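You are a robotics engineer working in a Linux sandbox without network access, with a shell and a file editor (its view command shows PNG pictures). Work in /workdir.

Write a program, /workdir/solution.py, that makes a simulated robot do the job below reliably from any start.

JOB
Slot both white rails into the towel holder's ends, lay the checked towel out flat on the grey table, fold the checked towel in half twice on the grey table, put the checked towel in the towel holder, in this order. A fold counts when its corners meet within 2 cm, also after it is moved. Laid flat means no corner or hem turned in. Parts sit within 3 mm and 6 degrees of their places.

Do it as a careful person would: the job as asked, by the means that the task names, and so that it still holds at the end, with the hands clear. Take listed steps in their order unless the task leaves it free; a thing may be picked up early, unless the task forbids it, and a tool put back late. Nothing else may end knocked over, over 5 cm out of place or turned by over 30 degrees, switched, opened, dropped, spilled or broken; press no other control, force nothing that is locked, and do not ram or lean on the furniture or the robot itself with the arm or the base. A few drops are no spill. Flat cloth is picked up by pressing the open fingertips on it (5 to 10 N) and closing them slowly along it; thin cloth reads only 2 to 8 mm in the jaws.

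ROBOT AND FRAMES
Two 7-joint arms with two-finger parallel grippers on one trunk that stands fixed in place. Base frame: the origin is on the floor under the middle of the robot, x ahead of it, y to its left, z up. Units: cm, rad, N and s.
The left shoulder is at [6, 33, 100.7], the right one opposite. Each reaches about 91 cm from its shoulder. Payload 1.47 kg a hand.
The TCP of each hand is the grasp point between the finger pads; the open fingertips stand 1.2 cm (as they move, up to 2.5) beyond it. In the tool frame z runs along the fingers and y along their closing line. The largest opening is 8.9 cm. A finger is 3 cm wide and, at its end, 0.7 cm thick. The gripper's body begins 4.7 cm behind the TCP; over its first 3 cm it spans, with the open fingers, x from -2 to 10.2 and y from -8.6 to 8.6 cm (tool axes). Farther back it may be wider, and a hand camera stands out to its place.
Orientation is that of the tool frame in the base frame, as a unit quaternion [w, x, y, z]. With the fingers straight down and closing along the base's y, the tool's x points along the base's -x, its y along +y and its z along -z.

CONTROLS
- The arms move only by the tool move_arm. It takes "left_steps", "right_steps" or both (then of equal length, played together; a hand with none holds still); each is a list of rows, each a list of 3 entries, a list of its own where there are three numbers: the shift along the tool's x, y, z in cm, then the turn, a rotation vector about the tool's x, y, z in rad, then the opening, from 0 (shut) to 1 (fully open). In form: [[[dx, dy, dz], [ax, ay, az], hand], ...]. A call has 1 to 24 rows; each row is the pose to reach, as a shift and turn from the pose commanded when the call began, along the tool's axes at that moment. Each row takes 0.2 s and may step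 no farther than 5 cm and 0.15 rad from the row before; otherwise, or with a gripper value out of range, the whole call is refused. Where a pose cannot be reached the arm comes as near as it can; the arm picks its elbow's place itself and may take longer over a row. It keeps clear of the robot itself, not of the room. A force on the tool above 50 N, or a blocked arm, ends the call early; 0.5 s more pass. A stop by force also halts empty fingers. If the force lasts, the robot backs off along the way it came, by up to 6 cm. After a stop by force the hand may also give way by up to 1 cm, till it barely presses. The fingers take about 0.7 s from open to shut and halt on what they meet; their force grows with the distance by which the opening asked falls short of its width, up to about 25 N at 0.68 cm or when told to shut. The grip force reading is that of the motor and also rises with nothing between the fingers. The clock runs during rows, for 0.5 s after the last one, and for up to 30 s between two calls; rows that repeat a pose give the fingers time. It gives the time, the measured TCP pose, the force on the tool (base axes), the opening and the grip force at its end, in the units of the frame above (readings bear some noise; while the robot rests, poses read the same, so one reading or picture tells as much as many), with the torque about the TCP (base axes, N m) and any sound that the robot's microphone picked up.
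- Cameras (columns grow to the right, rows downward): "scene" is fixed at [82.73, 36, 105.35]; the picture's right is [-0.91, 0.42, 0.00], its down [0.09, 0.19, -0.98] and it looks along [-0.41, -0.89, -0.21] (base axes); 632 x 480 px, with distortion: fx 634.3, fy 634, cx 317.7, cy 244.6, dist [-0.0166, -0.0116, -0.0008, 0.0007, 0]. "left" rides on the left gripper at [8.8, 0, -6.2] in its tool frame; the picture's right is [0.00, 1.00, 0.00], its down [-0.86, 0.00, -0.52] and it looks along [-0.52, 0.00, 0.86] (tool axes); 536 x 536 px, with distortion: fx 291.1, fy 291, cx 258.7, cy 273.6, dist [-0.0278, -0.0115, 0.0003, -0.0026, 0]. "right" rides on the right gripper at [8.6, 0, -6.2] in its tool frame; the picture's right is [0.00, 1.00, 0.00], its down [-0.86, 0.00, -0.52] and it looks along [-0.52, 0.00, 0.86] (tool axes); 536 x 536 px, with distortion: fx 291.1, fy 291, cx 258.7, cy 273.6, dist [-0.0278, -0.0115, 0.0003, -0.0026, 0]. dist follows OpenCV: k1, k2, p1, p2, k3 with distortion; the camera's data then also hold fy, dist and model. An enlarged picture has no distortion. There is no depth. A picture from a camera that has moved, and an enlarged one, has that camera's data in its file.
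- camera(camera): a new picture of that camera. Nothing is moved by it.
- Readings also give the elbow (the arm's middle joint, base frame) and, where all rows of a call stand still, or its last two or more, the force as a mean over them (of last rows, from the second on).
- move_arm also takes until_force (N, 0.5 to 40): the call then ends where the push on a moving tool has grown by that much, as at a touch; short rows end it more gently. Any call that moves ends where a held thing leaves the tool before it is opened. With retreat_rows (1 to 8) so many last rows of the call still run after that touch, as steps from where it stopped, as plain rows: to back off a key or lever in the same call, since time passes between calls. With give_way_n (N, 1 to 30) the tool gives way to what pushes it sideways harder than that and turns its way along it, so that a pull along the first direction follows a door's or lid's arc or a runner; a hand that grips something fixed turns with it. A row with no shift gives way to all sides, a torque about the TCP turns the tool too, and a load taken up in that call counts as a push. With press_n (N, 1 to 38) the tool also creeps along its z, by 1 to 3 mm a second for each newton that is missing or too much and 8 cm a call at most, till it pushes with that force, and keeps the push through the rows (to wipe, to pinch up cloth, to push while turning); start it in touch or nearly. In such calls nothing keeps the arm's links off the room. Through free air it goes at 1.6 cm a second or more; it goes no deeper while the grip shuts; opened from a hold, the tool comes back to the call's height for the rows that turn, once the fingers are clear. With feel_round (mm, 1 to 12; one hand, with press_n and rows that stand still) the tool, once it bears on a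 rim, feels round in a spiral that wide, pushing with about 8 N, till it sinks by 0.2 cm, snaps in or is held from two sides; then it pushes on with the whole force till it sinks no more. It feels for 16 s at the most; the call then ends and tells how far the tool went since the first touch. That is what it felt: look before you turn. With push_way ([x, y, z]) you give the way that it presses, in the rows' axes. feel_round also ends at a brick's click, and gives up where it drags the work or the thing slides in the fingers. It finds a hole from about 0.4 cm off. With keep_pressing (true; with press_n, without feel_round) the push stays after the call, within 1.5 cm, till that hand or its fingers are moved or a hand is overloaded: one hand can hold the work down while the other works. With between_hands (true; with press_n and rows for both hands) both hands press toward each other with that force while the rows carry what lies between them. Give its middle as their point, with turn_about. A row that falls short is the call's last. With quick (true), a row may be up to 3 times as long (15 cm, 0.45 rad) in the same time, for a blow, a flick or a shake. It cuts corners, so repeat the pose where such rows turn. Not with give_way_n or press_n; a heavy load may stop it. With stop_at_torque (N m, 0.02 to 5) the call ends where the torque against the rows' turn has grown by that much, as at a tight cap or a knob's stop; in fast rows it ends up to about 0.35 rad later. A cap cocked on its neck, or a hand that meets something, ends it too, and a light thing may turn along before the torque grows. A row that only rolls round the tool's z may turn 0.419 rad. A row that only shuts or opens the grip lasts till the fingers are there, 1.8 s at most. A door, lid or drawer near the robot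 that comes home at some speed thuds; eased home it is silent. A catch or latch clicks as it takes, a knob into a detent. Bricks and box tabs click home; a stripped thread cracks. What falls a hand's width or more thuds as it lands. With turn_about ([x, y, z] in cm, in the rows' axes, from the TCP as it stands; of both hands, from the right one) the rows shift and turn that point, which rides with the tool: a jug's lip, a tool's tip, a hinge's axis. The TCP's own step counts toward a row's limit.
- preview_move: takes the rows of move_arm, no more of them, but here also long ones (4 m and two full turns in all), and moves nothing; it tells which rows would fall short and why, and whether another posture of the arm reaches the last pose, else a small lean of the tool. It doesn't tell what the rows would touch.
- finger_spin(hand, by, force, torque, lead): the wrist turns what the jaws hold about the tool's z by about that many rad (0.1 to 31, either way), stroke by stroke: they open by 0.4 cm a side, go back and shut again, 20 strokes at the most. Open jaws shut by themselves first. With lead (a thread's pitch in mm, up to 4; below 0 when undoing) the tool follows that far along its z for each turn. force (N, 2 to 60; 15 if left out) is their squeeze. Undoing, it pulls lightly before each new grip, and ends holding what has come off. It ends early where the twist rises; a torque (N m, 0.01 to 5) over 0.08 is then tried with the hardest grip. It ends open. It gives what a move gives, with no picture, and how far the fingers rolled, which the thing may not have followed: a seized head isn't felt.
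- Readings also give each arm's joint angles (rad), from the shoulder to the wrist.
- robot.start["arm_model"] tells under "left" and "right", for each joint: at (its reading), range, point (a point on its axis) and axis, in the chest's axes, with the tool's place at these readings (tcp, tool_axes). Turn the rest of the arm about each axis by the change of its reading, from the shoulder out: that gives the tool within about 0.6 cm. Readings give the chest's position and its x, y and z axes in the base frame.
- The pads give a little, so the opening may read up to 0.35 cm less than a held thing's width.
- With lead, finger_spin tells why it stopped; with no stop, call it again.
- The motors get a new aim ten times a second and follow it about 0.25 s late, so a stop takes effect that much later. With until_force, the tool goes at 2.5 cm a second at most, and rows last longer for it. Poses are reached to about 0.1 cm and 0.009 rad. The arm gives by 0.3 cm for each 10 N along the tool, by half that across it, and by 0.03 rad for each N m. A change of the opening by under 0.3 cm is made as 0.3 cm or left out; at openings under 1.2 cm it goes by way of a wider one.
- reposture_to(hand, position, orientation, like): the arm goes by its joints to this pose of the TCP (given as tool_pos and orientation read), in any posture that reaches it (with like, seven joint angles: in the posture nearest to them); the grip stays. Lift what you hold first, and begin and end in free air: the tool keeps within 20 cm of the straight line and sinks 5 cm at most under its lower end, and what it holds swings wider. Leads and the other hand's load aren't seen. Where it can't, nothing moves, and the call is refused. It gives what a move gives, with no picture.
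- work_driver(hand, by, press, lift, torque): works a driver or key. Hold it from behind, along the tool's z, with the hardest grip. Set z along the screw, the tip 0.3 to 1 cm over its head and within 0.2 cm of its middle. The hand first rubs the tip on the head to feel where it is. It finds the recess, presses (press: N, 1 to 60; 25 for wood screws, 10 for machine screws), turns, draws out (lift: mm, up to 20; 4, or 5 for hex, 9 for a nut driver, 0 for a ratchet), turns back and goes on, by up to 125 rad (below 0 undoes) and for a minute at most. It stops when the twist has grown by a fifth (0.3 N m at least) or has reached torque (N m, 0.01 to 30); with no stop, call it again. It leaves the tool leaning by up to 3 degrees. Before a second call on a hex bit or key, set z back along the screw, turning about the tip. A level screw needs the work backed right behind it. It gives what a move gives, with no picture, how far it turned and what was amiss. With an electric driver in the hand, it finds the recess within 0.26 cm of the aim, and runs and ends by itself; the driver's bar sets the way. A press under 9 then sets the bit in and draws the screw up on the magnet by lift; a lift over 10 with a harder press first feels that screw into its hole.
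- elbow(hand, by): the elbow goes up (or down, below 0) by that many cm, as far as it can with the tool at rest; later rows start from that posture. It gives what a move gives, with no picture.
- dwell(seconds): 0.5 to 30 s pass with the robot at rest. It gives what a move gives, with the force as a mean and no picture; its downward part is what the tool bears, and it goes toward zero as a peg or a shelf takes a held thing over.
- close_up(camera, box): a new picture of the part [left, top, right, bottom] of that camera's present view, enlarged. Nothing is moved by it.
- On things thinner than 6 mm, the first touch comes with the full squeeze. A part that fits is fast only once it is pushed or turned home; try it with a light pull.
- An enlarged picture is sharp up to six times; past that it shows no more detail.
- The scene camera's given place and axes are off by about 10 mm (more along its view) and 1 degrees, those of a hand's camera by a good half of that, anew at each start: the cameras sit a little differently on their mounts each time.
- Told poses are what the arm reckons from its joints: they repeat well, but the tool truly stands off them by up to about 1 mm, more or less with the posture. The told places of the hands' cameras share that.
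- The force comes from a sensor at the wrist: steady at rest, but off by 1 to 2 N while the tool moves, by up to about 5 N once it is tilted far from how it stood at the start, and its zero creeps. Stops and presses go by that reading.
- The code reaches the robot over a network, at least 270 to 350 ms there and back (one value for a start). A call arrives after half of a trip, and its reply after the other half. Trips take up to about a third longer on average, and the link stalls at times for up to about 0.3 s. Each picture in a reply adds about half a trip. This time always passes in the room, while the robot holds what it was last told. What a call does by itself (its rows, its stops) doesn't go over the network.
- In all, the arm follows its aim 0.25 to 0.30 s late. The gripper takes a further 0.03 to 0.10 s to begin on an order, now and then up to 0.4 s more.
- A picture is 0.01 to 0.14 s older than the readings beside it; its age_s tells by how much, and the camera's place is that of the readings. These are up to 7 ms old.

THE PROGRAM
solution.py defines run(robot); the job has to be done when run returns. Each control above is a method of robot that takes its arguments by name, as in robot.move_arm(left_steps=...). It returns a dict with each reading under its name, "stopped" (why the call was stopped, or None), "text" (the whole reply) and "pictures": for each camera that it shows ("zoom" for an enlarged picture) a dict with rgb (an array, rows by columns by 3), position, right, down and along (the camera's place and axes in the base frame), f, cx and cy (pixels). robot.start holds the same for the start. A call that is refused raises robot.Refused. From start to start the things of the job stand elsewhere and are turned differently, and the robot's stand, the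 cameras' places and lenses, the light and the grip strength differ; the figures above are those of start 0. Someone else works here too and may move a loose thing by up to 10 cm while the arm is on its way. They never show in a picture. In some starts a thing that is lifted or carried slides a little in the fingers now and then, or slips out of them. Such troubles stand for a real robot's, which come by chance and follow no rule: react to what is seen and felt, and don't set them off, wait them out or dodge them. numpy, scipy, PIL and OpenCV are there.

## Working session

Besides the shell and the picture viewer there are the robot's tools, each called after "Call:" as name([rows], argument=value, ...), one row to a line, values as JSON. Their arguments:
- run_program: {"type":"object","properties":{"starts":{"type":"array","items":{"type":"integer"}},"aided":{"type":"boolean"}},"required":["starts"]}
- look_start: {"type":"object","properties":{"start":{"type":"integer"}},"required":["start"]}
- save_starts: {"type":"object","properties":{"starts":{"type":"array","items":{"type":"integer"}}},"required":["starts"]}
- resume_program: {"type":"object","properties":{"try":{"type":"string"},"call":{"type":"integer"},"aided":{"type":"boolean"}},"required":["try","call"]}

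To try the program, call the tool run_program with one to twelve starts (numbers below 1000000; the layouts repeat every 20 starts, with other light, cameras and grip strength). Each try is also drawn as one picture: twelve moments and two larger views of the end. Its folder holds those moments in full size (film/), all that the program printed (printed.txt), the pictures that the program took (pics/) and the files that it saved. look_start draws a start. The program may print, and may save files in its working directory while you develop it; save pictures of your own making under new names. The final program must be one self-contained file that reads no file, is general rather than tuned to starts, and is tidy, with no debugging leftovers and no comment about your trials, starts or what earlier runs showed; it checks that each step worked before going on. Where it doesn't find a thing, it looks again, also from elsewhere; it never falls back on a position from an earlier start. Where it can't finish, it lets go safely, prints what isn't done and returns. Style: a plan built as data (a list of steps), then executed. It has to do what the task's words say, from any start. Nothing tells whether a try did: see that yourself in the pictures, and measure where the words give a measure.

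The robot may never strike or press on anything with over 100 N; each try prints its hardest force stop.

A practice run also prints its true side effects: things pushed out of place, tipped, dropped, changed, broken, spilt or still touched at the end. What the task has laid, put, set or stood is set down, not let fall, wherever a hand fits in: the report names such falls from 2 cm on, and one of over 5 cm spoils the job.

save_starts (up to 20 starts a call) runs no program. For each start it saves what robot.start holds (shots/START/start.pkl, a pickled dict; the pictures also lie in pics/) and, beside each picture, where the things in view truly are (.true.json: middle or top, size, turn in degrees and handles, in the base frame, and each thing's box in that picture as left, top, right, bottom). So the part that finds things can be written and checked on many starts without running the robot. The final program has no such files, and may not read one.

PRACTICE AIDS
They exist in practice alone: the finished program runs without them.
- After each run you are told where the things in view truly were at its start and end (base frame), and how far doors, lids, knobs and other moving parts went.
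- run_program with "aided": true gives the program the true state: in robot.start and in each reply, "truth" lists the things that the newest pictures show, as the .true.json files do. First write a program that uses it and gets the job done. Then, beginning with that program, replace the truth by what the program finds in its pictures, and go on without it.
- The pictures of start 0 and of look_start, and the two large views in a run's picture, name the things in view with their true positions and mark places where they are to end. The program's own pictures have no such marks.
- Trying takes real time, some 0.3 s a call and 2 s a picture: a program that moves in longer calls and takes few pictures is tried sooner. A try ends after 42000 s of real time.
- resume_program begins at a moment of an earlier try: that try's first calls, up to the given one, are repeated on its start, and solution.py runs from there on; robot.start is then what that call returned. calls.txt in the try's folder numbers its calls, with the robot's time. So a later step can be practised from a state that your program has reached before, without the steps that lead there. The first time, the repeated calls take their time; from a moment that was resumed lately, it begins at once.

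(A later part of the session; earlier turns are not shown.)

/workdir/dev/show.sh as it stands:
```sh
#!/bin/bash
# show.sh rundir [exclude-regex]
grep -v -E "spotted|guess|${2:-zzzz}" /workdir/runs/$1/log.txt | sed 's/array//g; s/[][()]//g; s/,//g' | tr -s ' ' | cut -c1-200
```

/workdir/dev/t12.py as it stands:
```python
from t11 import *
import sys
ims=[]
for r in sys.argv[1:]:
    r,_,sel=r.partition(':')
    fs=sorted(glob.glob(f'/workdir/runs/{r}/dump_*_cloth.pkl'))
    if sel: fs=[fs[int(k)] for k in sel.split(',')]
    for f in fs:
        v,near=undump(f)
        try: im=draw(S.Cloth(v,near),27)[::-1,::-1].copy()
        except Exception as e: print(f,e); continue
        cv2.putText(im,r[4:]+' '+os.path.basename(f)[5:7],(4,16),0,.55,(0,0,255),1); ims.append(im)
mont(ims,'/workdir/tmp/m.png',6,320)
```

View /workdir/tmp/m1.png

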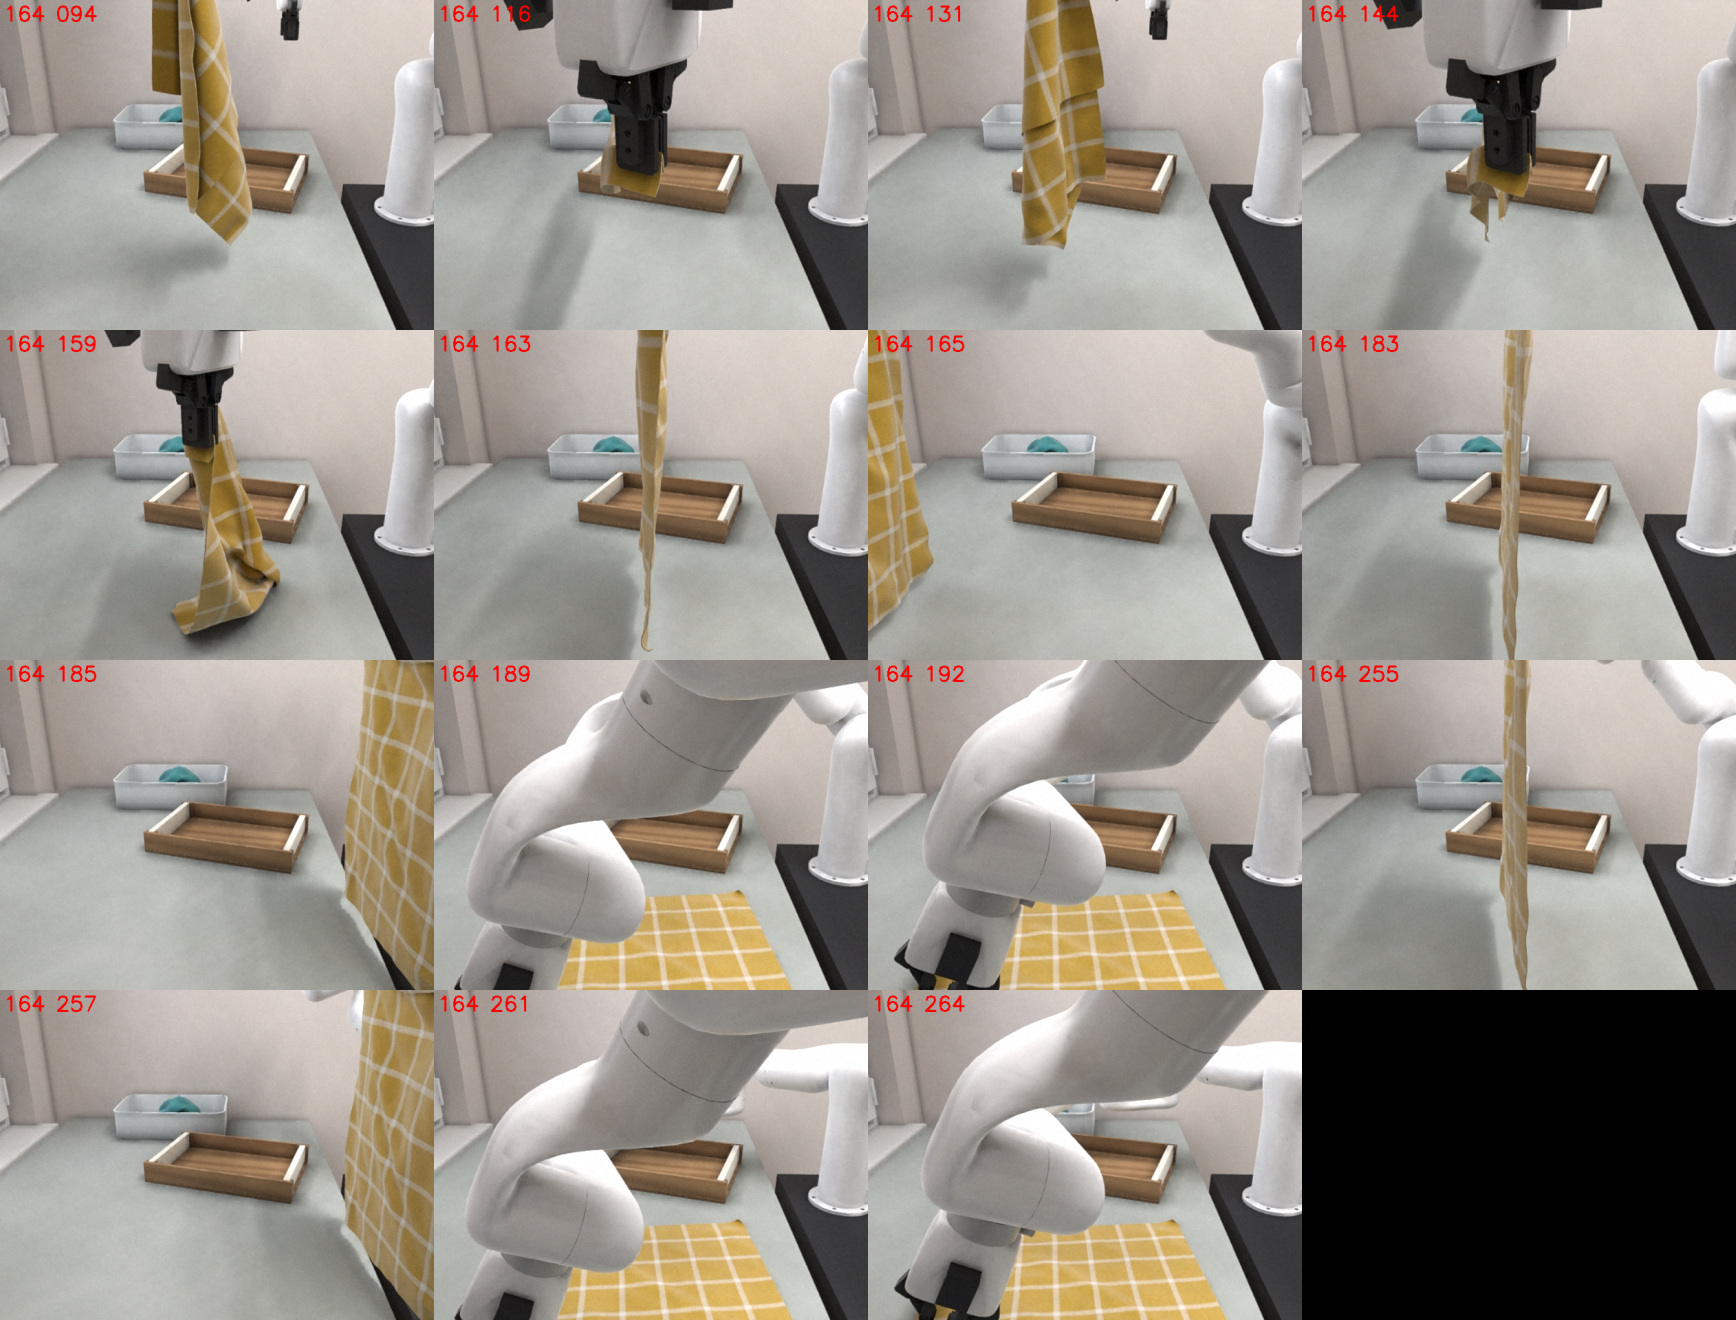

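View /workdir/tmp/m.png

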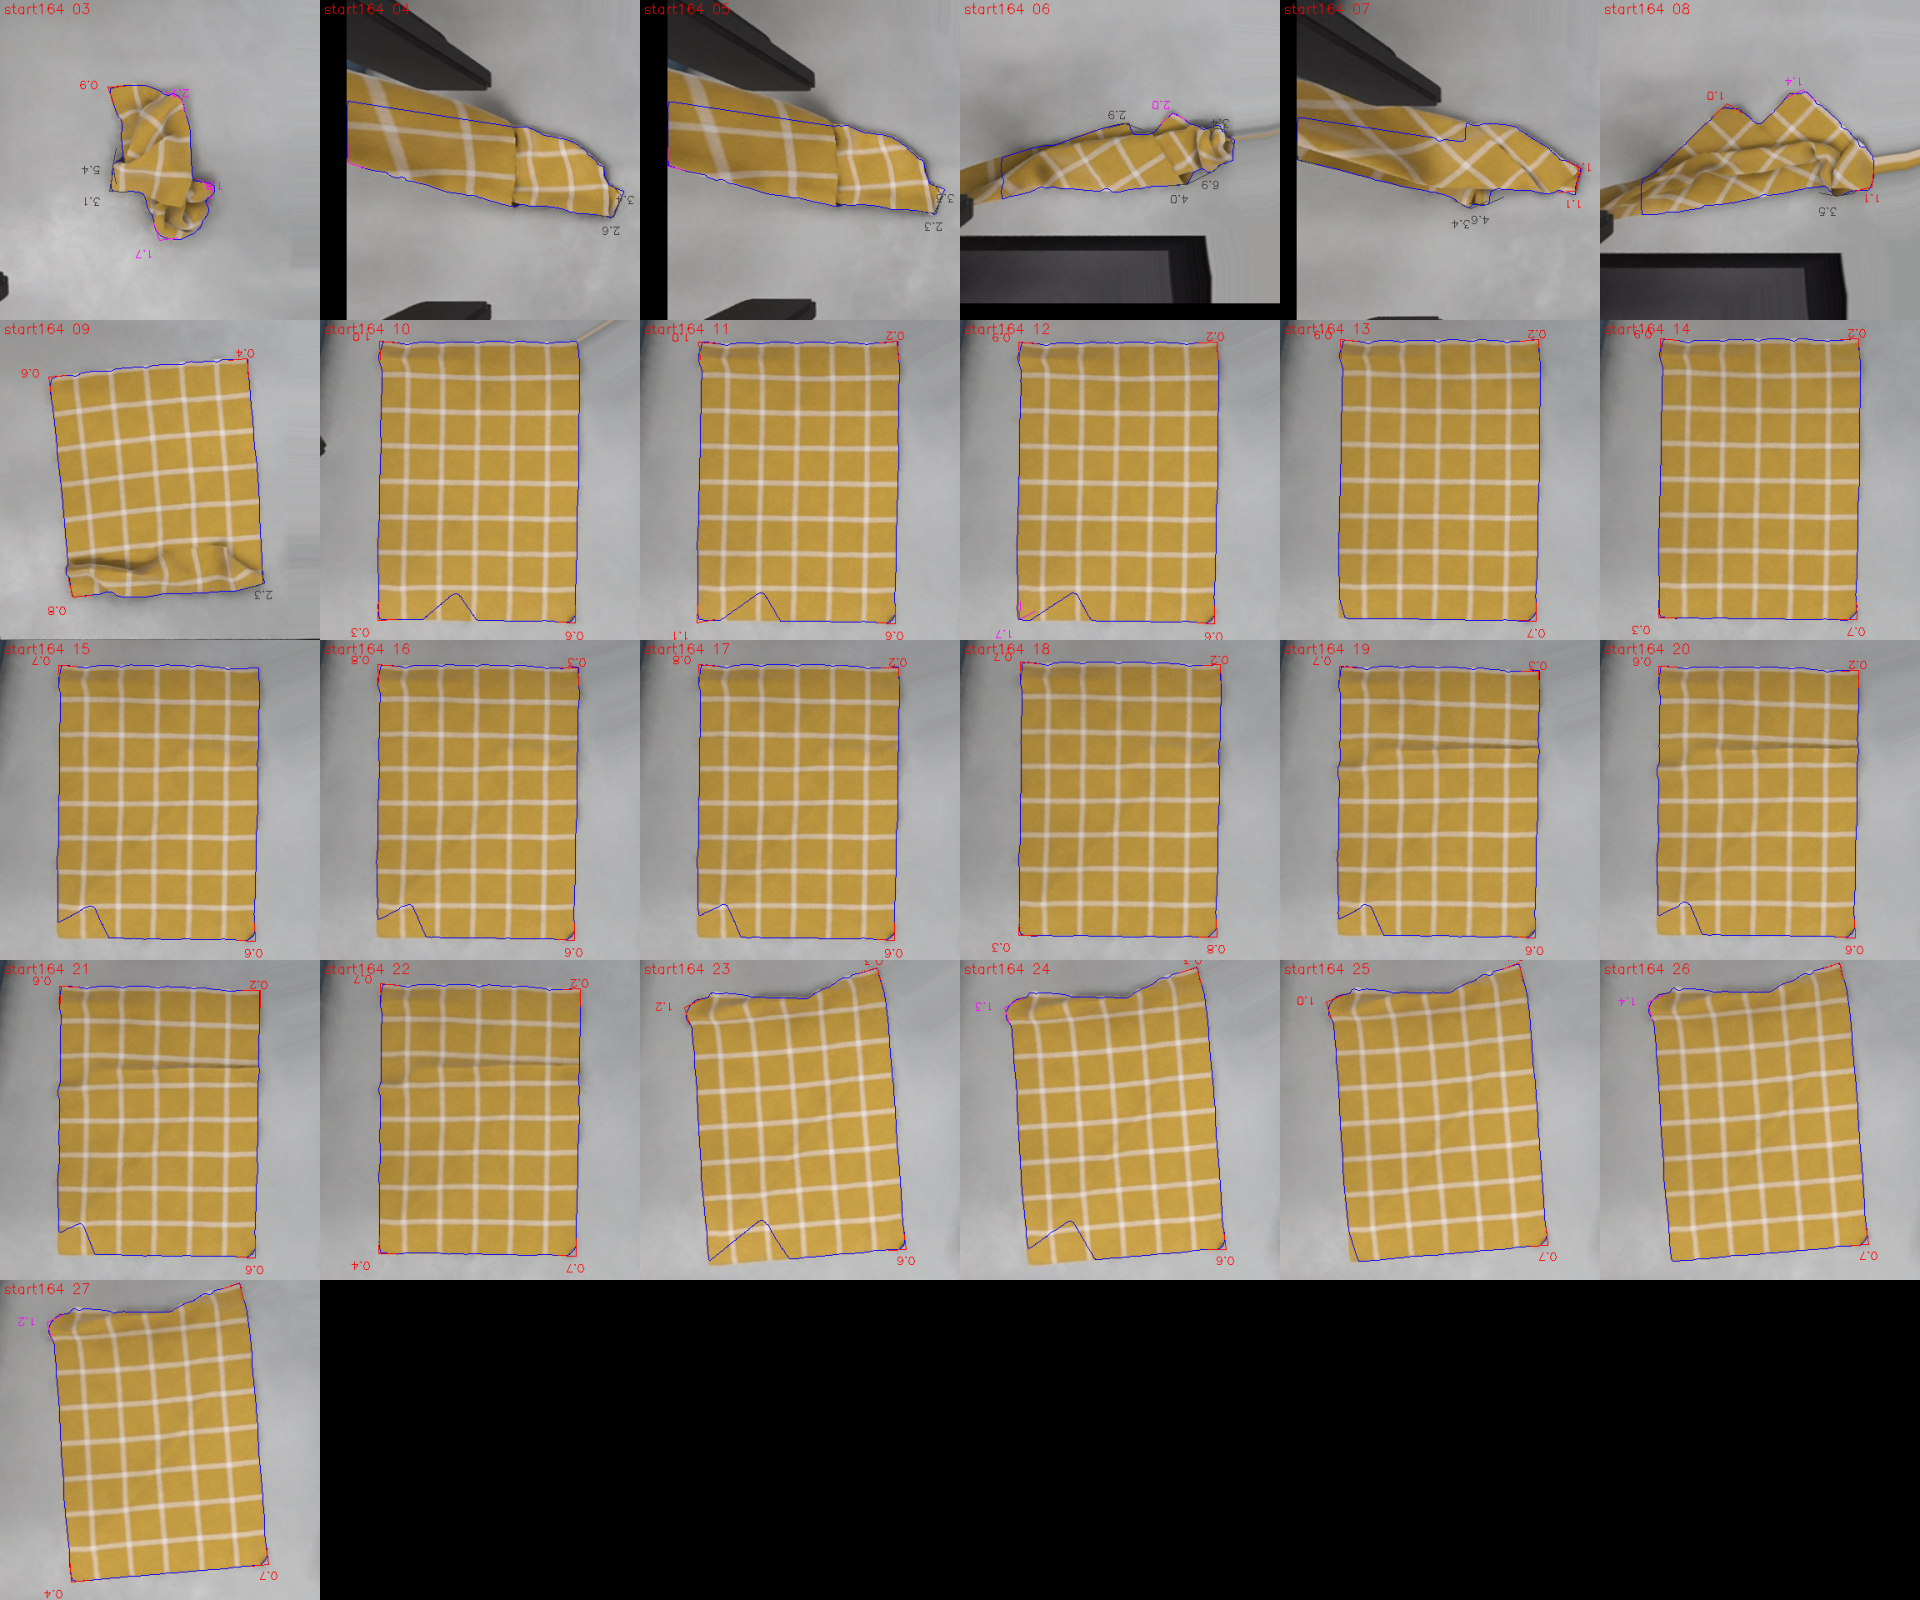

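```bash
cd /workdir; for s in 169 166; do echo == $s; bash dev/show.sh 056_start$s "^spot|  moved|^cloth" | sed -n '/take the towel by/,$p' | cut -c1-150; done; grep -n -i -E "stopped|force" runs/056_start166/calls.txt | head; sed -n 1,3p runs/056_start166/calls.txt
```

```text
== 169
STEP take the towel by a corner 121.0
grip left 1.89 55.53 -4.73 1.92 2.49
pinch 'left' 55.57 -4.92 74.22 0.44 8.1 0. -0.
STEP take it by a hem 142.9
 TRUTH 2.7 -1.7 4.2 0.5 -3.3 16.5 -1.9 0.0 53.9 -1.2 5.0 28.0 47.92 -5.3 0.09 132.2 pairs 25. 37.6 12.6 26.4 49.9 14.3
 TRUTH -4.9 -21.0 0.5 -9.1 2.7 0.3 6.1 11.9 26.0 7.9 6.5 0.1 47.6 2.63 0.29 103.3 pairs 30.3 31.2 24.1 26.5 43.1 17.4
tail 42.77 -18.51 0.77 33.14
grip right 1.77 43.57 -13.99 3.34 3.88
pinch 'right' 43.73 -13.99 74.15 0.24 5.6 0.01 0. 
taut 51.5 0.3 -3.4 -0.2 0.1 4.2 -0.3
 TRUTH -2.6 -26.9 30.4 0.5 -6.5 11.2 -0.1 29.2 30.0 2.3 4.2 9.7 45.62 -8.7 0.14 107.3 pairs 37.7 40.4 28.2 32.3 56.2 11. 
 TRUTH -7.8 -18.2 0.6 4.8 -7.9 0.1 -6.6 24.3 8.2 9.7 1.9 0.2 38.93 -4.38 0.37 85.2 pairs 26.7 35.1 16.3 28.8 43.2 11. 
flaps 2.1 5.4 0.36 -15.9 -16.9 0.78 -2. -4.9 0.81 -10. -14. 4.82
grip right 0.38 45.24 0.24 3.61 3.14
pinch 'right' 45.38 0.34 74.29 0.68 7.2 0.01 0.01
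taut 26.27 0.5 -1.8 -0.2 0.3 3.1 -0.5
 TRUTH -11.0 -5.9 0.4 5.9 0.0 0.1 1.6 16.4 29.3 3.5 -10.6 28.0 43.75 -10.32 0.21 107.3 pairs 31.6 33.8 17.9 27.1 38.6 29.9
STEP lay it down by that hem 226.3
TROUBLE OutOfReach'left hand out of reach approached as far as the arm can: row 1 row 1: the arm is stretched; short by 2.7 cm and 0.0 rad'
 TRUTH 1.5 7.3 6.2 -2.9 -3.1 16.9 -4.3 -3.4 54.2 5.6 -0.9 27.5 48.27 -4.83 0.08 132.8 pairs 23.2 37.3 15.6 28.6 49.5 13.8
STEP take the towel by a corner 261.7
grip left 3.17 29.86 -6.88 3.93 2.74
pinch 'left' 29.9 -7.06 74.18 0.0 6.6 0. -0.01
grip left 3.18 30.33 -5.14 1.86 0.91
pinch 'left' 30.45 -5.37 74.19 0.32 7.2 0.01 -0.01
STEP take it by a hem 314.5
 TRUTH 2.2 2.3 53.7 0.6 1.6 30.1 -6.3 -2.9 6.9 3.6 -0.9 16.9 45.83 -8.27 0.1 132.3 pairs 37. 24.6 23.7 14.2 47.8 13.8
 TRUTH 7.4 11.9 25.1 0.3 8.4 1.4 -10.3 -14.3 0.4 2.5 -6.1 0.1 49.38 2.77 0.19 103.5 pairs 31.2 25.1 25. 15.2 40.1 14.7
tail 37.55 -10.95 2.19 29.4
grip right 4.73 39.27 -5.96 3.07 3.61
pinch 'right' 39.43 -6.04 74.24 0.52 6.8 0.01 -0. 
taut 47.36 0.2 -4.3 -0.5 0. 5.1 -0.4
 TRUTH 2.7 29.0 29.0 -0.4 2.0 15.9 -1.5 -25.0 33.3 -0.8 -6.0 10.7 45.5 -10.35 0.17 108.0 pairs 39.7 32.2 30.2 29.5 54.4 9.6
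 TRUTH -0.7 26.4 7.0 2.1 1.2 0.1 -7.9 -19.1 0.5 6.6 -8.4 0.1 35.72 -6.27 0.26 85.5 pairs 36.2 22.6 26.3 18. 46.5 10.6
flaps -3.5 -7. 0.31 -18. -18.9 2.34 -9.6 -15.2 2.84
grip right 1.76 38.84 -11.61 3.58 3.14
pinch 'right' 38.87 -11.49 74.17 0.36 6.8 -0. 0.
taut 33.53 0.4 -1.9 -0.6 0.2 2.9 -0.4
 TRUTH 2.8 19.4 29.0 -1.5 17.8 5.4 -3.2 -20.4 1.6 2.0 -16.8 28.9 45.12 -7.7 0.17 107.4 pairs 36.2 38.4 24. 28. 48.7 42. 
STEP lay it down by that hem 402.3
TROUBLE OutOfReach'left hand out of reach approached as far as the arm can: row 1 row 1: the arm is stretched; short by 0.9 cm and 0.0 rad'
 TRUTH 0.6 1.7 54.4 5.6 2.4 31.5 -3.6 -0.5 9.2 -2.5 -3.7 18.7 44.33 -11.02 0.1 133.8 pairs 36.2 24.3 23.4 10.1 45.4 16.3
STEP take the towel by a corner 438.4
grip left 2.89 46.16 -7.66 3.29 0.91
pinch 'left' 46.33 -7.8 74.54 0.36 8.1 0.01 -0.01
STEP take it by a hem 461.8
 TRUTH -3.3 0.5 21.1 1.0 -1.5 37.3 0.8 2.6 45.6 1.6 -1.6 54.5 47.42 -6.8 0.08 132.3 pairs 33.8 9.3 16.9 9.9 24.9 17.2
 TRUTH -8.9 -5.7 0.1 1.5 -1.1 7.7 3.3 5.6 16.5 4.1 1.3 25.1 54.2 10.82 0.11 103.4 pairs 29. 11.2 13.7 9.6 23.4 17.8
tail 44.95 3.37 3.01 14.04
 TRUTH -6.7 -0.7 20.7 1.3 -4.2 34.4 2.4 4.5 46.0 3.1 0.3 54.7 45.52 -8.12 0.09 132.8 pairs 35.4 14.5 16.2 9.7 27.4 20.9
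 TRUTH -9.0 -4.5 0.1 2.1 -4.0 5.5 3.1 6.2 16.7 3.7 2.1 25.3 54.77 10.05 0.12 103.6 pairs 29. 15.2 12.4 9.5 23.2 20.8
tail 43.89 3.32 2.58 14.93
 TRUTH -3.4 1.2 19.8 -3.4 -5.4 32.2 3.5 4.2 46.0 3.5 0.2 55.0 45.15 -8.15 0.08 132.8 pairs 35.9 18.2 14. 9.8 27.3 24.5
 TRUTH -9.2 -7.0 0.2 -2.9 -4.7 4.1 5.9 8.0 16.7 6.1 3.7 25.4 52.48 8.4 0.13 103.6 pairs 31.4 19.9 7.8 9.7 26.9 24.6
tail 43.09 0.96 0.68 17.0
 TRUTH -3.2 -2.3 19.8 -4.1 -2.1 29.7 3.7 4.6 46.3 3.5 -0.3 54.9 45.28 -7.82 0.09 132.7 pairs 35.8 19.5 9.9 9.9 28.2 26.4
 TRUTH -7.7 -8.6 0.5 -5.9 -0.6 1.8 6.9 7.0 16.4 6.7 2.3 25.0 51.7 9.72 0.12 103.4 pairs 30.4 20.9 8.3 9.8 26.6 26.6
tail 48.67 0.45 0.75 13.6
 TRUTH -3.6 -1.0 19.9 -1.6 -0.6 28.9 2.9 2.9 46.0 2.5 -1.3 55.0 46.45 -6.8 0.08 132.8 pairs 35.6 18. 9.2 9.9 27.2 26.4
 TRUTH -7.8 -8.7 0.5 -3.9 -0.4 0.8 5.8 6.6 16.2 5.9 2.6 25.2 52.4 9.32 0.12 103.7 pairs 30.4 19.5 9.2 9.8 25.8 26.5
tail 47.65 0.28 1.69 14.33
 TRUTH -4.1 0.2 20.0 -1.9 0.2 28.9 3.3 1.7 45.5 2.7 -2.2 54.8 45.9 -6.15 0.08 132.8 pairs 35.5 17.5 9.2 10.1 26.6 26.4
 TRUTH -7.9 -8.5 0.2 -3.8 -0.3 0.6 5.8 6.1 15.5 5.8 2.6 24.9 52.27 8.88 0.12 103.4 pairs 30.3 18.8 9.2 10. 25.2 26.3
tail 49.02 -0.11 0.84 13.89
 TRUTH -4.7 0.2 19.9 -2.0 0.3 28.7 3.8 1.5 44.8 2.8 -2.1 54.4 45.17 -6.62 0.09 132.6 pairs 35.4 17.2 9.2 10.3 26.3 26.3
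TROUBLE Trouble'no hem of the towel comes to hand'
 TRUTH 2.8 1.9 21.6 0.9 0.3 30.0 -2.3 -2.6 44.5 -1.4 0.4 54.0 47.5 -8.3 0.07 133.9 pairs 32.7 15.1 8.8 10. 23.9 24.1
== 166
STEP take the towel by a corner 127.8
grip left 1.95 55.76 -4.67 1.92 2.49
pinch 'left' 55.87 -4.8 74.16 0.0 6.2 0. -0.
grip left 1.21 57. -5.12 1.92 2.43
pinch 'left' 57.08 -5.26 74.28 0.55 7.1 0. -0.
STEP take it by a hem 177.4
TROUBLE Slipped'stopped in row 4 left hand: the held thing left the tool; the commanded pose is now the measured one'
STEP take the towel by a corner 187.6
grip left 1.36 58.53 -3.43 1.94 2.43
pinch 'left' 58.81 -3.49 74.15 0.41 7.9 0. -0.01
STEP take it by a hem 211.1
 TRUTH 1.8 1.3 5.2 3.4 0.7 15.7 0.6 3.3 55.4 -5.8 -5.2 31.0 52. -9.47 0.09 133.3 pairs 27.7 39.9 10.6 26.6 50.3 18.8
 TRUTH -12.7 -15.2 0.5 0.3 4.3 0.2 8.7 11.2 26.5 3.6 -0.3 1.3 55.88 1.5 0.25 103.2 pairs 22.1 28.5 23.4 28.2 42.8 5.8
tail 43.41 -13.75 0.43 32.4
grip right 1.17 45.96 -9.94 2.93 3.88
pinch 'right' 46.06 -9.89 74.2 0.52 5.4 -0. -0.
taut 51.8 -0.5 -3.1 -0.2 0. 2.6 -0.4
 TRUTH -7.0 -27.1 30.7 -1.2 -7.5 9.9 5.5 28.4 30.6 2.8 6.1 10.5 51.75 -8.33 0.16 107.3 pairs 40.1 42. 29.1 30.1 56.9 14.2
 TRUTH -16.5 -12.9 0.1 6.1 -11.7 0.1 -0.4 22.6 8.6 10.6 2.0 0.3 44.55 -1.7 0.36 85.4 pairs 30.9 35.9 22.6 24.8 39.9 14.4
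flaps 1.5 8.4 0.32 0.1 -6.3 0.43 -14. -16.1 2.15 -22.3 -12.2 2.34 -20.1 37.6 5.01
grip right -0.07 51.9 3.03 3.67 3.14
pinch 'right' 52. 3.16 74.22 0.61 7.4 0.01 0.01
taut 25.51 -0.4 -1.9 0. -0.1 2. -0.2
 TRUTH -16.5 -3.2 0.2 7.1 -3.9 0.1 5.5 16.2 30.7 3.9 -9.2 28.5 48.7 -9.82 0.24 107.4 pairs 35.4 36.6 23.6 25.5 42.3 29.1
STEP lay it down by that hem 299.2
TROUBLE OutOfReach'left hand out of reach approached as far as the arm can: row 1 row 1: the arm is stretched; short by 3.7 cm and 0.0 rad'
 TRUTH -3.5 -2.2 6.4 2.9 -4.6 17.2 -3.4 4.4 55.7 4.0 2.4 30.5 54.8 -11.5 0.09 133.7 pairs 25.7 40. 12.8 26.3 49.7 15.1
STEP take the towel by a corner 333.8
grip left 1.71 45.39 -2.53 2.42 2.35
pinch 'left' 45.46 -2.62 74.29 0.64 7.4 0. -0.
STEP take it by a hem 360.3
 TRUTH -2.0 4.7 43.3 -6.4 -2.0 48.9 3.4 2.6 14.7 4.9 -5.3 13.4 55.17 -8.2 0.12 133.7 pairs 32.3 35.9 9.8 8.1 29.2 37.4
 TRUTH 1.1 14.0 15.3 0.4 1.9 17.4 -0.4 -1.9 0.1 -1.2 -14.1 0.3 61.77 4.38 0.23 103.3 pairs 31.9 17.7 12.3 12.2 22. 23.5
tail 60.82 -9.5 0.22 20.39
grip right 0.66 59.98 -5.21 3.73 3.95
pinch 'right' 60.22 -5.14 74.19 0.49 8.6 0.01 -0. 
taut 47.3 -0.7 -4.3 -0.1 0.1 4.2 0. 
 TRUTH -3.8 20.4 25.9 7.1 12.0 27.5 -0.8 -8.5 7.5 -2.7 -23.8 30.7 49.55 -8.85 0.26 107.8 pairs 44.5 29.8 13.8 27.9 34.4 37.4
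 TRUTH -6.0 23.2 0.1 6.2 10.5 2.2 6.9 -17.5 0.4 -7.0 -16.1 1.2 42.15 -2.08 0.39 85.4 pairs 39.3 28.1 17.8 14. 42.7 29.8
flaps -0.3 -12.4 0.35 -4.5 19. 1.0 -19. -15.8 1.31 -20. 37.9 3.14
grip right 2.38 45.27 -17.48 4.64 4.71
pinch 'right' 45.41 -17.4 74.15 0.2 9.0 0. 0.
taut 48.11 -0.9 -4. -0.5 0.7 3.7 0. 
 TRUTH 4.0 28.2 18.1 2.3 10.6 28.1 -3.8 -25.5 30.5 -2.4 -13.4 6.6 51.33 -7.65 0.13 107.8 pairs 43.7 36.7 20.3 26.8 55.7 32.6
 TRUTH 7.3 16.8 8.7 -5.6 14.1 1.7 -8.2 -12.1 2.0 6.5 -18.9 0.1 45.8 -4.03 0.48 85.2 pairs 36.7 26.3 14.9 16.3 33.5 35.2
flaps 3.4 -15.2 0.44 -6.1 29.2 1.38 -18.9 -17.8 1.81 -2.3 20.4 2.55 -20.8 38.2 3.32
grip right 2.94 48.28 -20.87 4.6 4.61
pinch 'right' 48.47 -20.89 74.34 0.61 6.5 0.01 -0. 
taut 48.16 -0.6 -3.8 -0.2 0.2 3.4 -0.2
 TRUTH 3.0 19.1 20.8 2.1 17.8 24.8 -2.0 -11.9 7.2 -3.2 -24.9 29.2 50.88 -7.58 0.18 107.7 pairs 45.2 34.8 4.3 25.6 34.2 43.3
 TRUTH 0.2 17.5 0.6 -3.6 16.3 1.6 8.3 -16.8 0.3 -4.9 -17.1 2.2 42.3 -0.63 0.32 85.4 pairs 35. 35.2 4.1 13.3 35.2 33.4
flaps 0.7 -10.1 0.35 -17.9 -16.9 1.82 -20.3 37.7 4.66
grip right 2.17 46.4 -16.31 4.85 4.67
pinch 'right' 46.56 -16.24 74.21 0.64 7.6 0. 0.
taut 48.71 -0.7 -2.9 -0.5 0.1 2.7 -0.2
 TRUTH 0.8 17.2 21.4 3.6 14.8 23.4 -2.6 -27.6 29.7 -2.0 -4.5 15.2 48.45 -5.03 0.19 108.3 pairs 22.7 43.3 4.2 27.3 45.7 21.7
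 TRUTH -2.6 16.8 0.1 2.5 15.2 0.7 -4.3 -22.2 0.1 4.6 -9.7 0.1 37.95 2.03 0.24 85.4 pairs 27.5 38. 5.4 15.3 39. 25. 
flaps -14.9 -16.4 0.86 -20.1 -12.8 2.26 -20. 37.9 2.49 -11.5 -14. 2.58 -7.9 -4.6 2.67
 TRUTH 0.3 2.3 43.4 -1.3 6.1 48.2 -4.1 -3.6 15.1 5.1 -4.7 13.7 49.6 -10.88 0.1 133.9 pairs 30.9 34.6 6.3 9.4 29.2 36.7
 TRUTH 3.0 11.5 14.3 0.0 8.8 18.9 -5.8 -8.5 0.8 2.8 -11.7 0.1 59.3 3.72 0.2 103.3 pairs 27.2 25.7 6.1 9.2 25.7 28. 
tail 53.62 -7.38 3.3 21.13
grip right 6.71 53.25 -4.36 3.64 4.35
pinch 'right' 53.42 -4.2 74.3 0.64 6.4 0.01 0. 
taut 42.54 -0.6 -2.6 -0.1 -0.1 2.1 -1. 
 TRUTH 2.3 23.5 17.9 1.4 18.7 22.6 -2.5 -20.2 26.7 -1.1 -22.1 19.6 52.73 -8.82 0.15 108.0 pairs 45.8 39.3 6.8 7.5 44.8 41. 
TROUBLE Trouble'no hem of the towel comes to hand'
1 5.6 s move_arm
2 9.0 s move_arm
3 9.3 s camera
```

```bash
cd /workdir/dev; python3 t12.py 056_start169 056_start166
```

```text
(no output)
```

View /workdir/tmp/m.png

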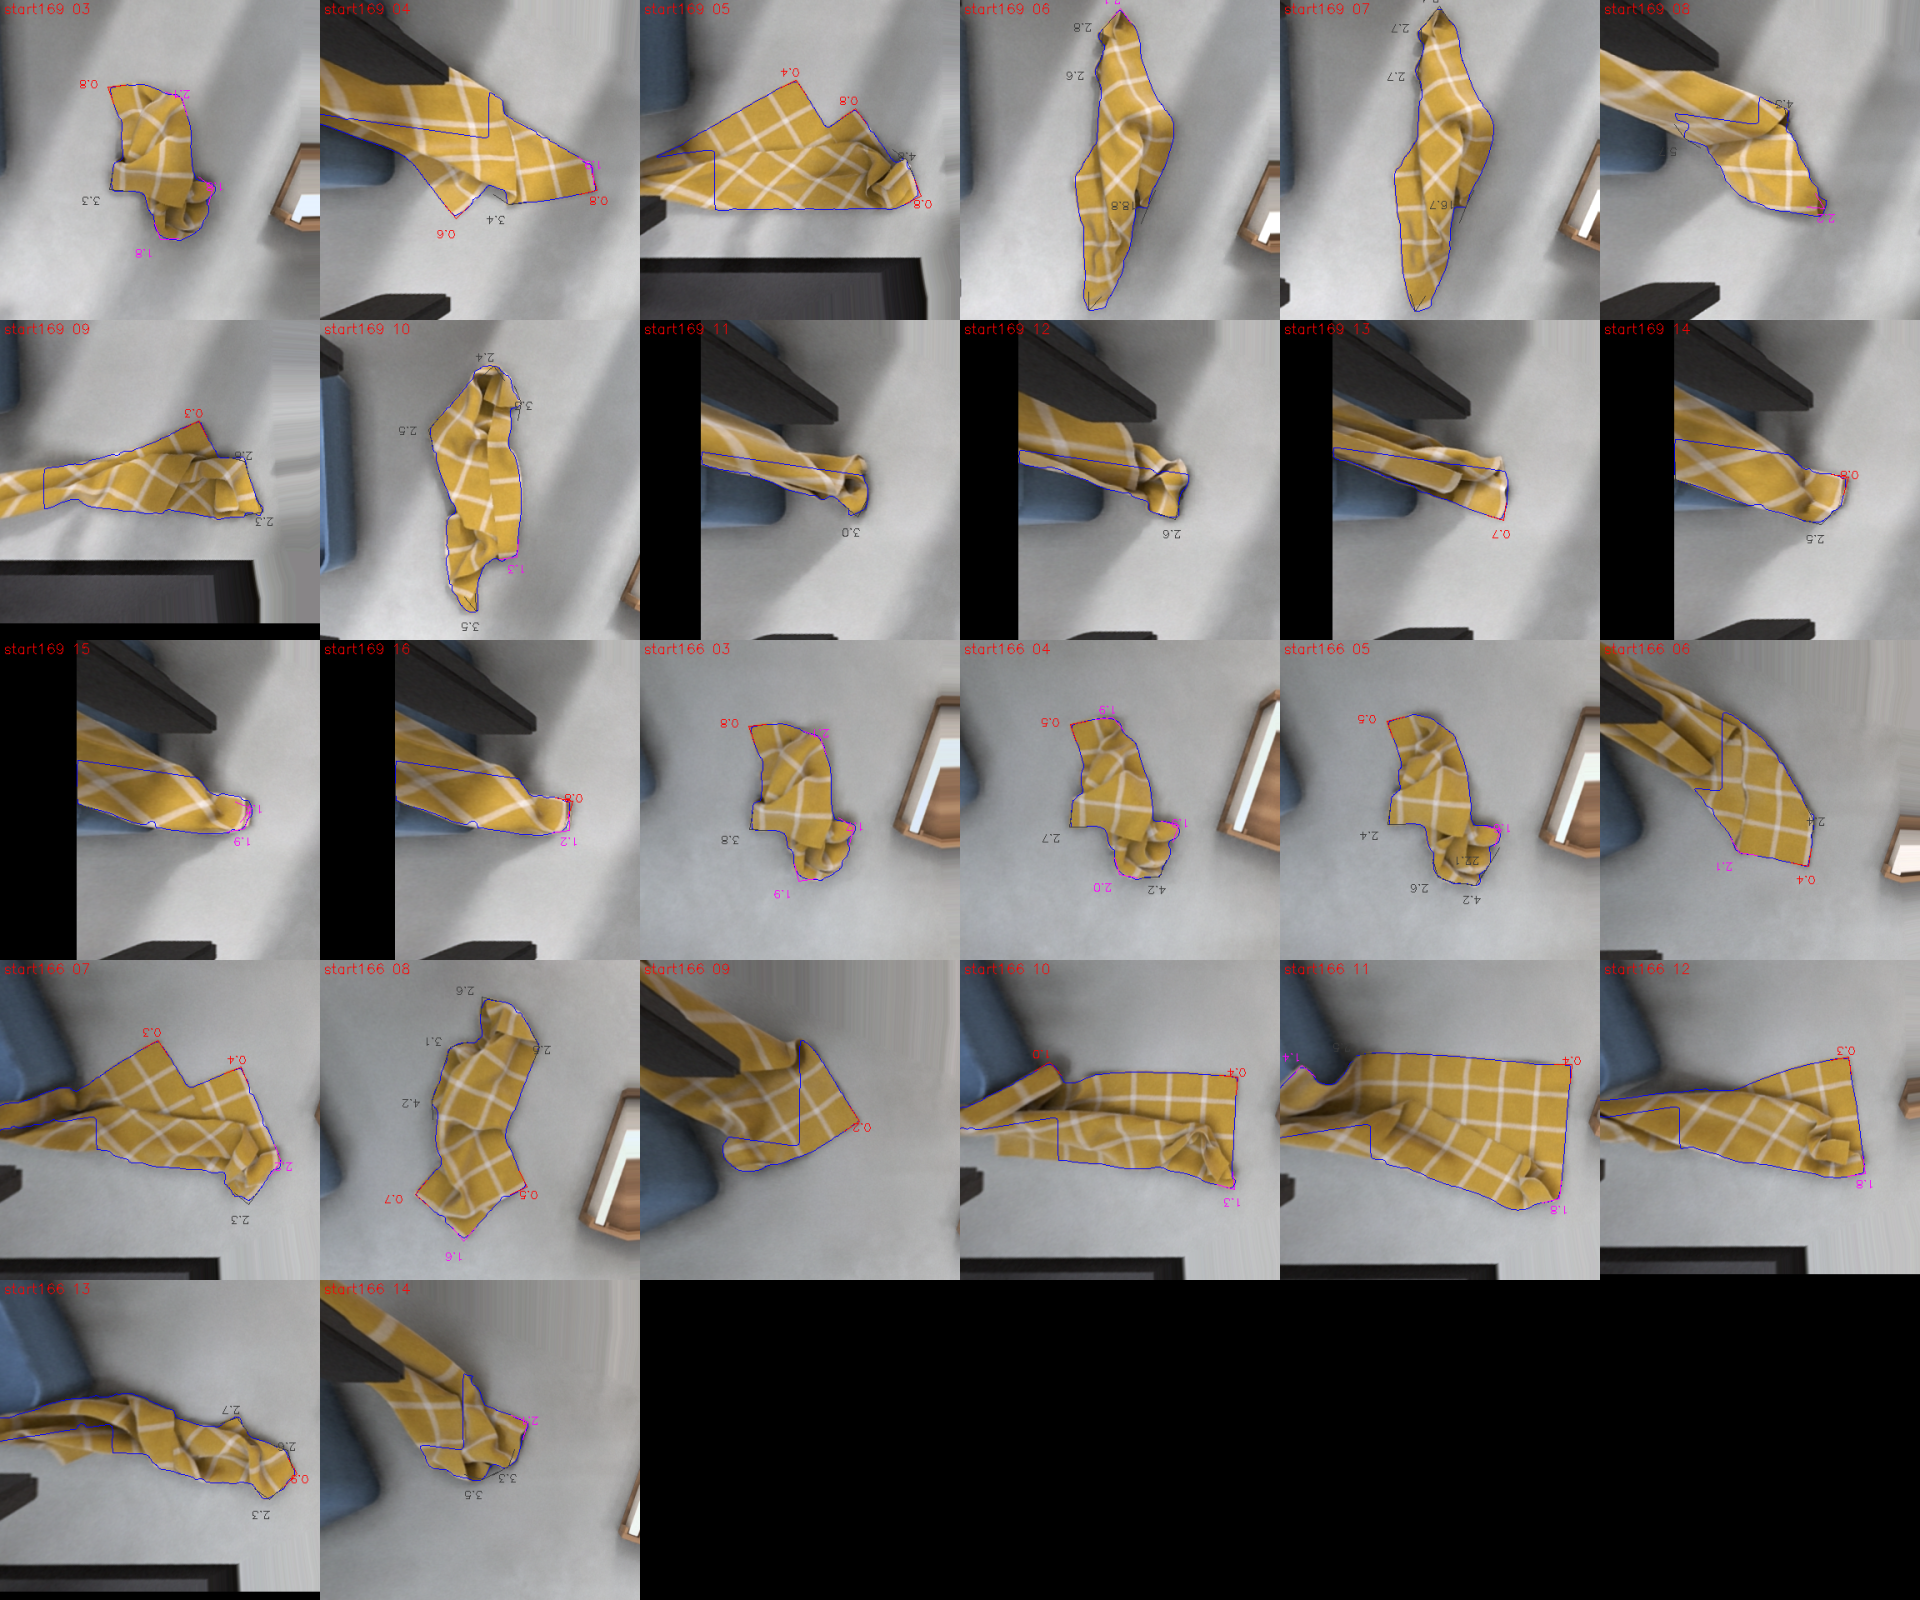

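```bash
cd /workdir; grep -n -v -E "^[0-9]+ [0-9.]+ s [a-z_]+$" runs/056_start166/calls.txt | head -20; ls runs/056_start166; cat runs/056_start166/printed.txt; tail -30 runs/056_start166/log.txt | cut -c1-200;  grep -n -v -E "^[0-9]+ [0-9.]+ s [a-z_]+$" runs/056_start168/calls.txt | head; cat runs/056_start168/printed.txt
```

```text
calls.txt
dump_01_examine.pkl
dump_02_examine.pkl
dump_03_cloth.pkl
dump_04_cloth.pkl
dump_05_cloth.pkl
dump_06_cloth.pkl
dump_07_cloth.pkl
dump_08_cloth.pkl
dump_09_cloth.pkl
dump_10_cloth.pkl
dump_11_cloth.pkl
dump_12_cloth.pkl
dump_13_cloth.pkl
dump_14_cloth.pkl
film
film.png
log.txt
pics
printed.txt
solution.py
state_0000.0.pkl
state_0005.6.pkl
state_0027.9.pkl
state_0033.6.pkl
state_0077.9.pkl
state_0119.8.pkl
state_0127.8.pkl
state_0177.4.pkl
state_0187.6.pkl
state_0211.1.pkl
state_0299.2.pkl
state_0333.8.pkl
state_0360.3.pkl
Could not take it by a hem: stopped in row 4 (left hand): the held thing left the tool; the commanded pose is now the measured one.
Could not lay it down by that hem: left hand out of reach, approached as far as the arm can: row 1 (row 1: the arm is stretched; short by 3.7 cm and 0.0 rad).
Could not take it by a hem: no hem of the towel comes to hand.
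time cap
  moved 509.9 [['left', array([44.39, 18.77, 83.94]), 0.29], ['right', array([ 35.15, -15.11,  76.02]), 0.2]]
   TRUTH [[0.2, 17.5, 0.6], [-3.6, 16.3, 1.6], [8.3, -16.8, 0.3], [-4.9, -17.1, 2.2]] [42.3  -0.63] 0.32 85.4 pairs [35.  35.2  4.1 13.3 35.2 33.4]
flaps [[array([  0.7, -10.1]), 0.35], [array([-17.9, -16.9]), 1.82], [array([-20.3,  37.7]), 4.66]]
grip right 2.17 [ 46.4  -16.31] 4.85 4.67
pinch [['right', array([ 46.56, -16.24,  74.21]), 0.64, 7.6, array([0., 0.])]]
  moved 541.0 [['left', array([ 54.6 ,   3.79, 106.14]), 0.29], ['right', array([ 49.7 , -18.33, 105.66]), 0.2]]
  moved 548.6 [['left', array([ 57.16,  16.31, 106.02]), 0.29], ['right', array([ 47.04, -31.33, 105.94]), 0.2]]
taut 48.71 [-0.7 -2.9 -0.5] [ 0.1  2.7 -0.2]
   TRUTH [[0.8, 17.2, 21.4], [3.6, 14.8, 23.4], [-2.6, -27.6, 29.7], [-2.0, -4.5, 15.2]] [48.45 -5.03] 0.19 108.3 pairs [22.7 43.3  4.2 27.3 45.7 21.7]
  moved 551.6 [['left', array([ 65.78,  13.52, 103.95]), 0.29], ['right', array([ 55.88, -33.29, 103.96]), 0.2]]
  moved 555.3 [['left', array([43.28, 18.22, 84.97]), 0.29], ['right', array([ 33.24, -28.53,  85.07]), 0.2]]
  moved 558.4 [['left', array([44.47, 18.66, 84.01]), 0.23], ['right', array([ 35.12, -15.12,  76.01]), 0.2]]
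   TRUTH [[-2.6, 16.8, 0.1], [2.5, 15.2, 0.7], [-4.3, -22.2, 0.1], [4.6, -9.7, 0.1]] [37.95  2.03] 0.24 85.4 pairs [27.5 38.   5.4 15.3 39.  25. ]
flaps [[array([-14.9, -16.4]), 0.86], [array([-20.1, -12.8]), 2.26], [array([-20. ,  37.9]), 2.49], [array([-11.5, -14. ]), 2.58], [array([-7.9, -4.6]), 2.67]]
  moved 576.1 [['left', array([ 52.25,  -7.7 , 131.68]), 0.23]]
   TRUTH [[0.3, 2.3, 43.4], [-1.3, 6.1, 48.2], [-4.1, -3.6, 15.1], [5.1, -4.7, 13.7]] [ 49.6  -10.88] 0.1 133.9 pairs [30.9 34.6  6.3  9.4 29.2 36.7]
  moved 585.9 [['left', array([ 40.3 , -19.78, 130.89]), 0.23]]
  moved 591.0 [['left', array([ 65.06,  10.43, 102.14]), 0.23]]
   TRUTH [[3.0, 11.5, 14.3], [0.0, 8.8, 18.9], [-5.8, -8.5, 0.8], [2.8, -11.7, 0.1]] [59.3   3.72] 0.2 103.3 pairs [27.2 25.7  6.1  9.2 25.7 28. ]
tail [53.62 -7.38] 3.3 21.13
grip right 6.71 [53.25 -4.36] 3.64 4.35
pinch [['right', array([53.42, -4.2 , 74.3 ]), 0.64, 6.4, array([0.01, 0.  ])]]
  moved 613.7 [['left', array([ 54.51,   3.63, 105.94]), 0.23], ['right', array([ 49.77, -18.54, 105.65]), 0.29]]
  moved 619.1 [['left', array([ 56.54,  13.29, 106.1 ]), 0.23], ['right', array([ 47.72, -28.32, 105.85]), 0.29]]
taut 42.54 [-0.6 -2.6 -0.1] [-0.1  2.1 -1. ]
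   TRUTH [[2.3, 23.5, 17.9], [1.4, 18.7, 22.6], [-2.5, -20.2, 26.7], [-1.1, -22.1, 19.6]] [52.73 -8.82] 0.15 108.0 pairs [45.8 39.3  6.8  7.5 44.8 41. ]
  moved 622.7 [['left', array([ 69.37,   6.51, 109.29]), 0.23], ['right', array([ 60.71, -34.34, 108.97]), 0.29]]
  moved 627.0 [['left', array([42.1 , 12.1 , 84.87]), 0.23], ['right', array([ 33.39, -28.38,  85.01]), 0.29]]
  moved 629.4 [['left', array([44.35, 18.8 , 84.03]), 0.23], ['right', array([ 35.19, -15.07,  75.99]), 0.29]]
TROUBLE Trouble('no hem of the towel comes to hand')
Could not lay it down by that hem: left hand out of reach, approached as far as the arm can: row 1 (row 1: the arm is stretched; short by 2.0 cm and 0.0 rad).
Could not take it by a hem: right hand out of reach, approached as far as the arm can: row 7 (row 7: the arm would meet the other arm; short by 0.8 cm and 0.0 rad).
time cap
```

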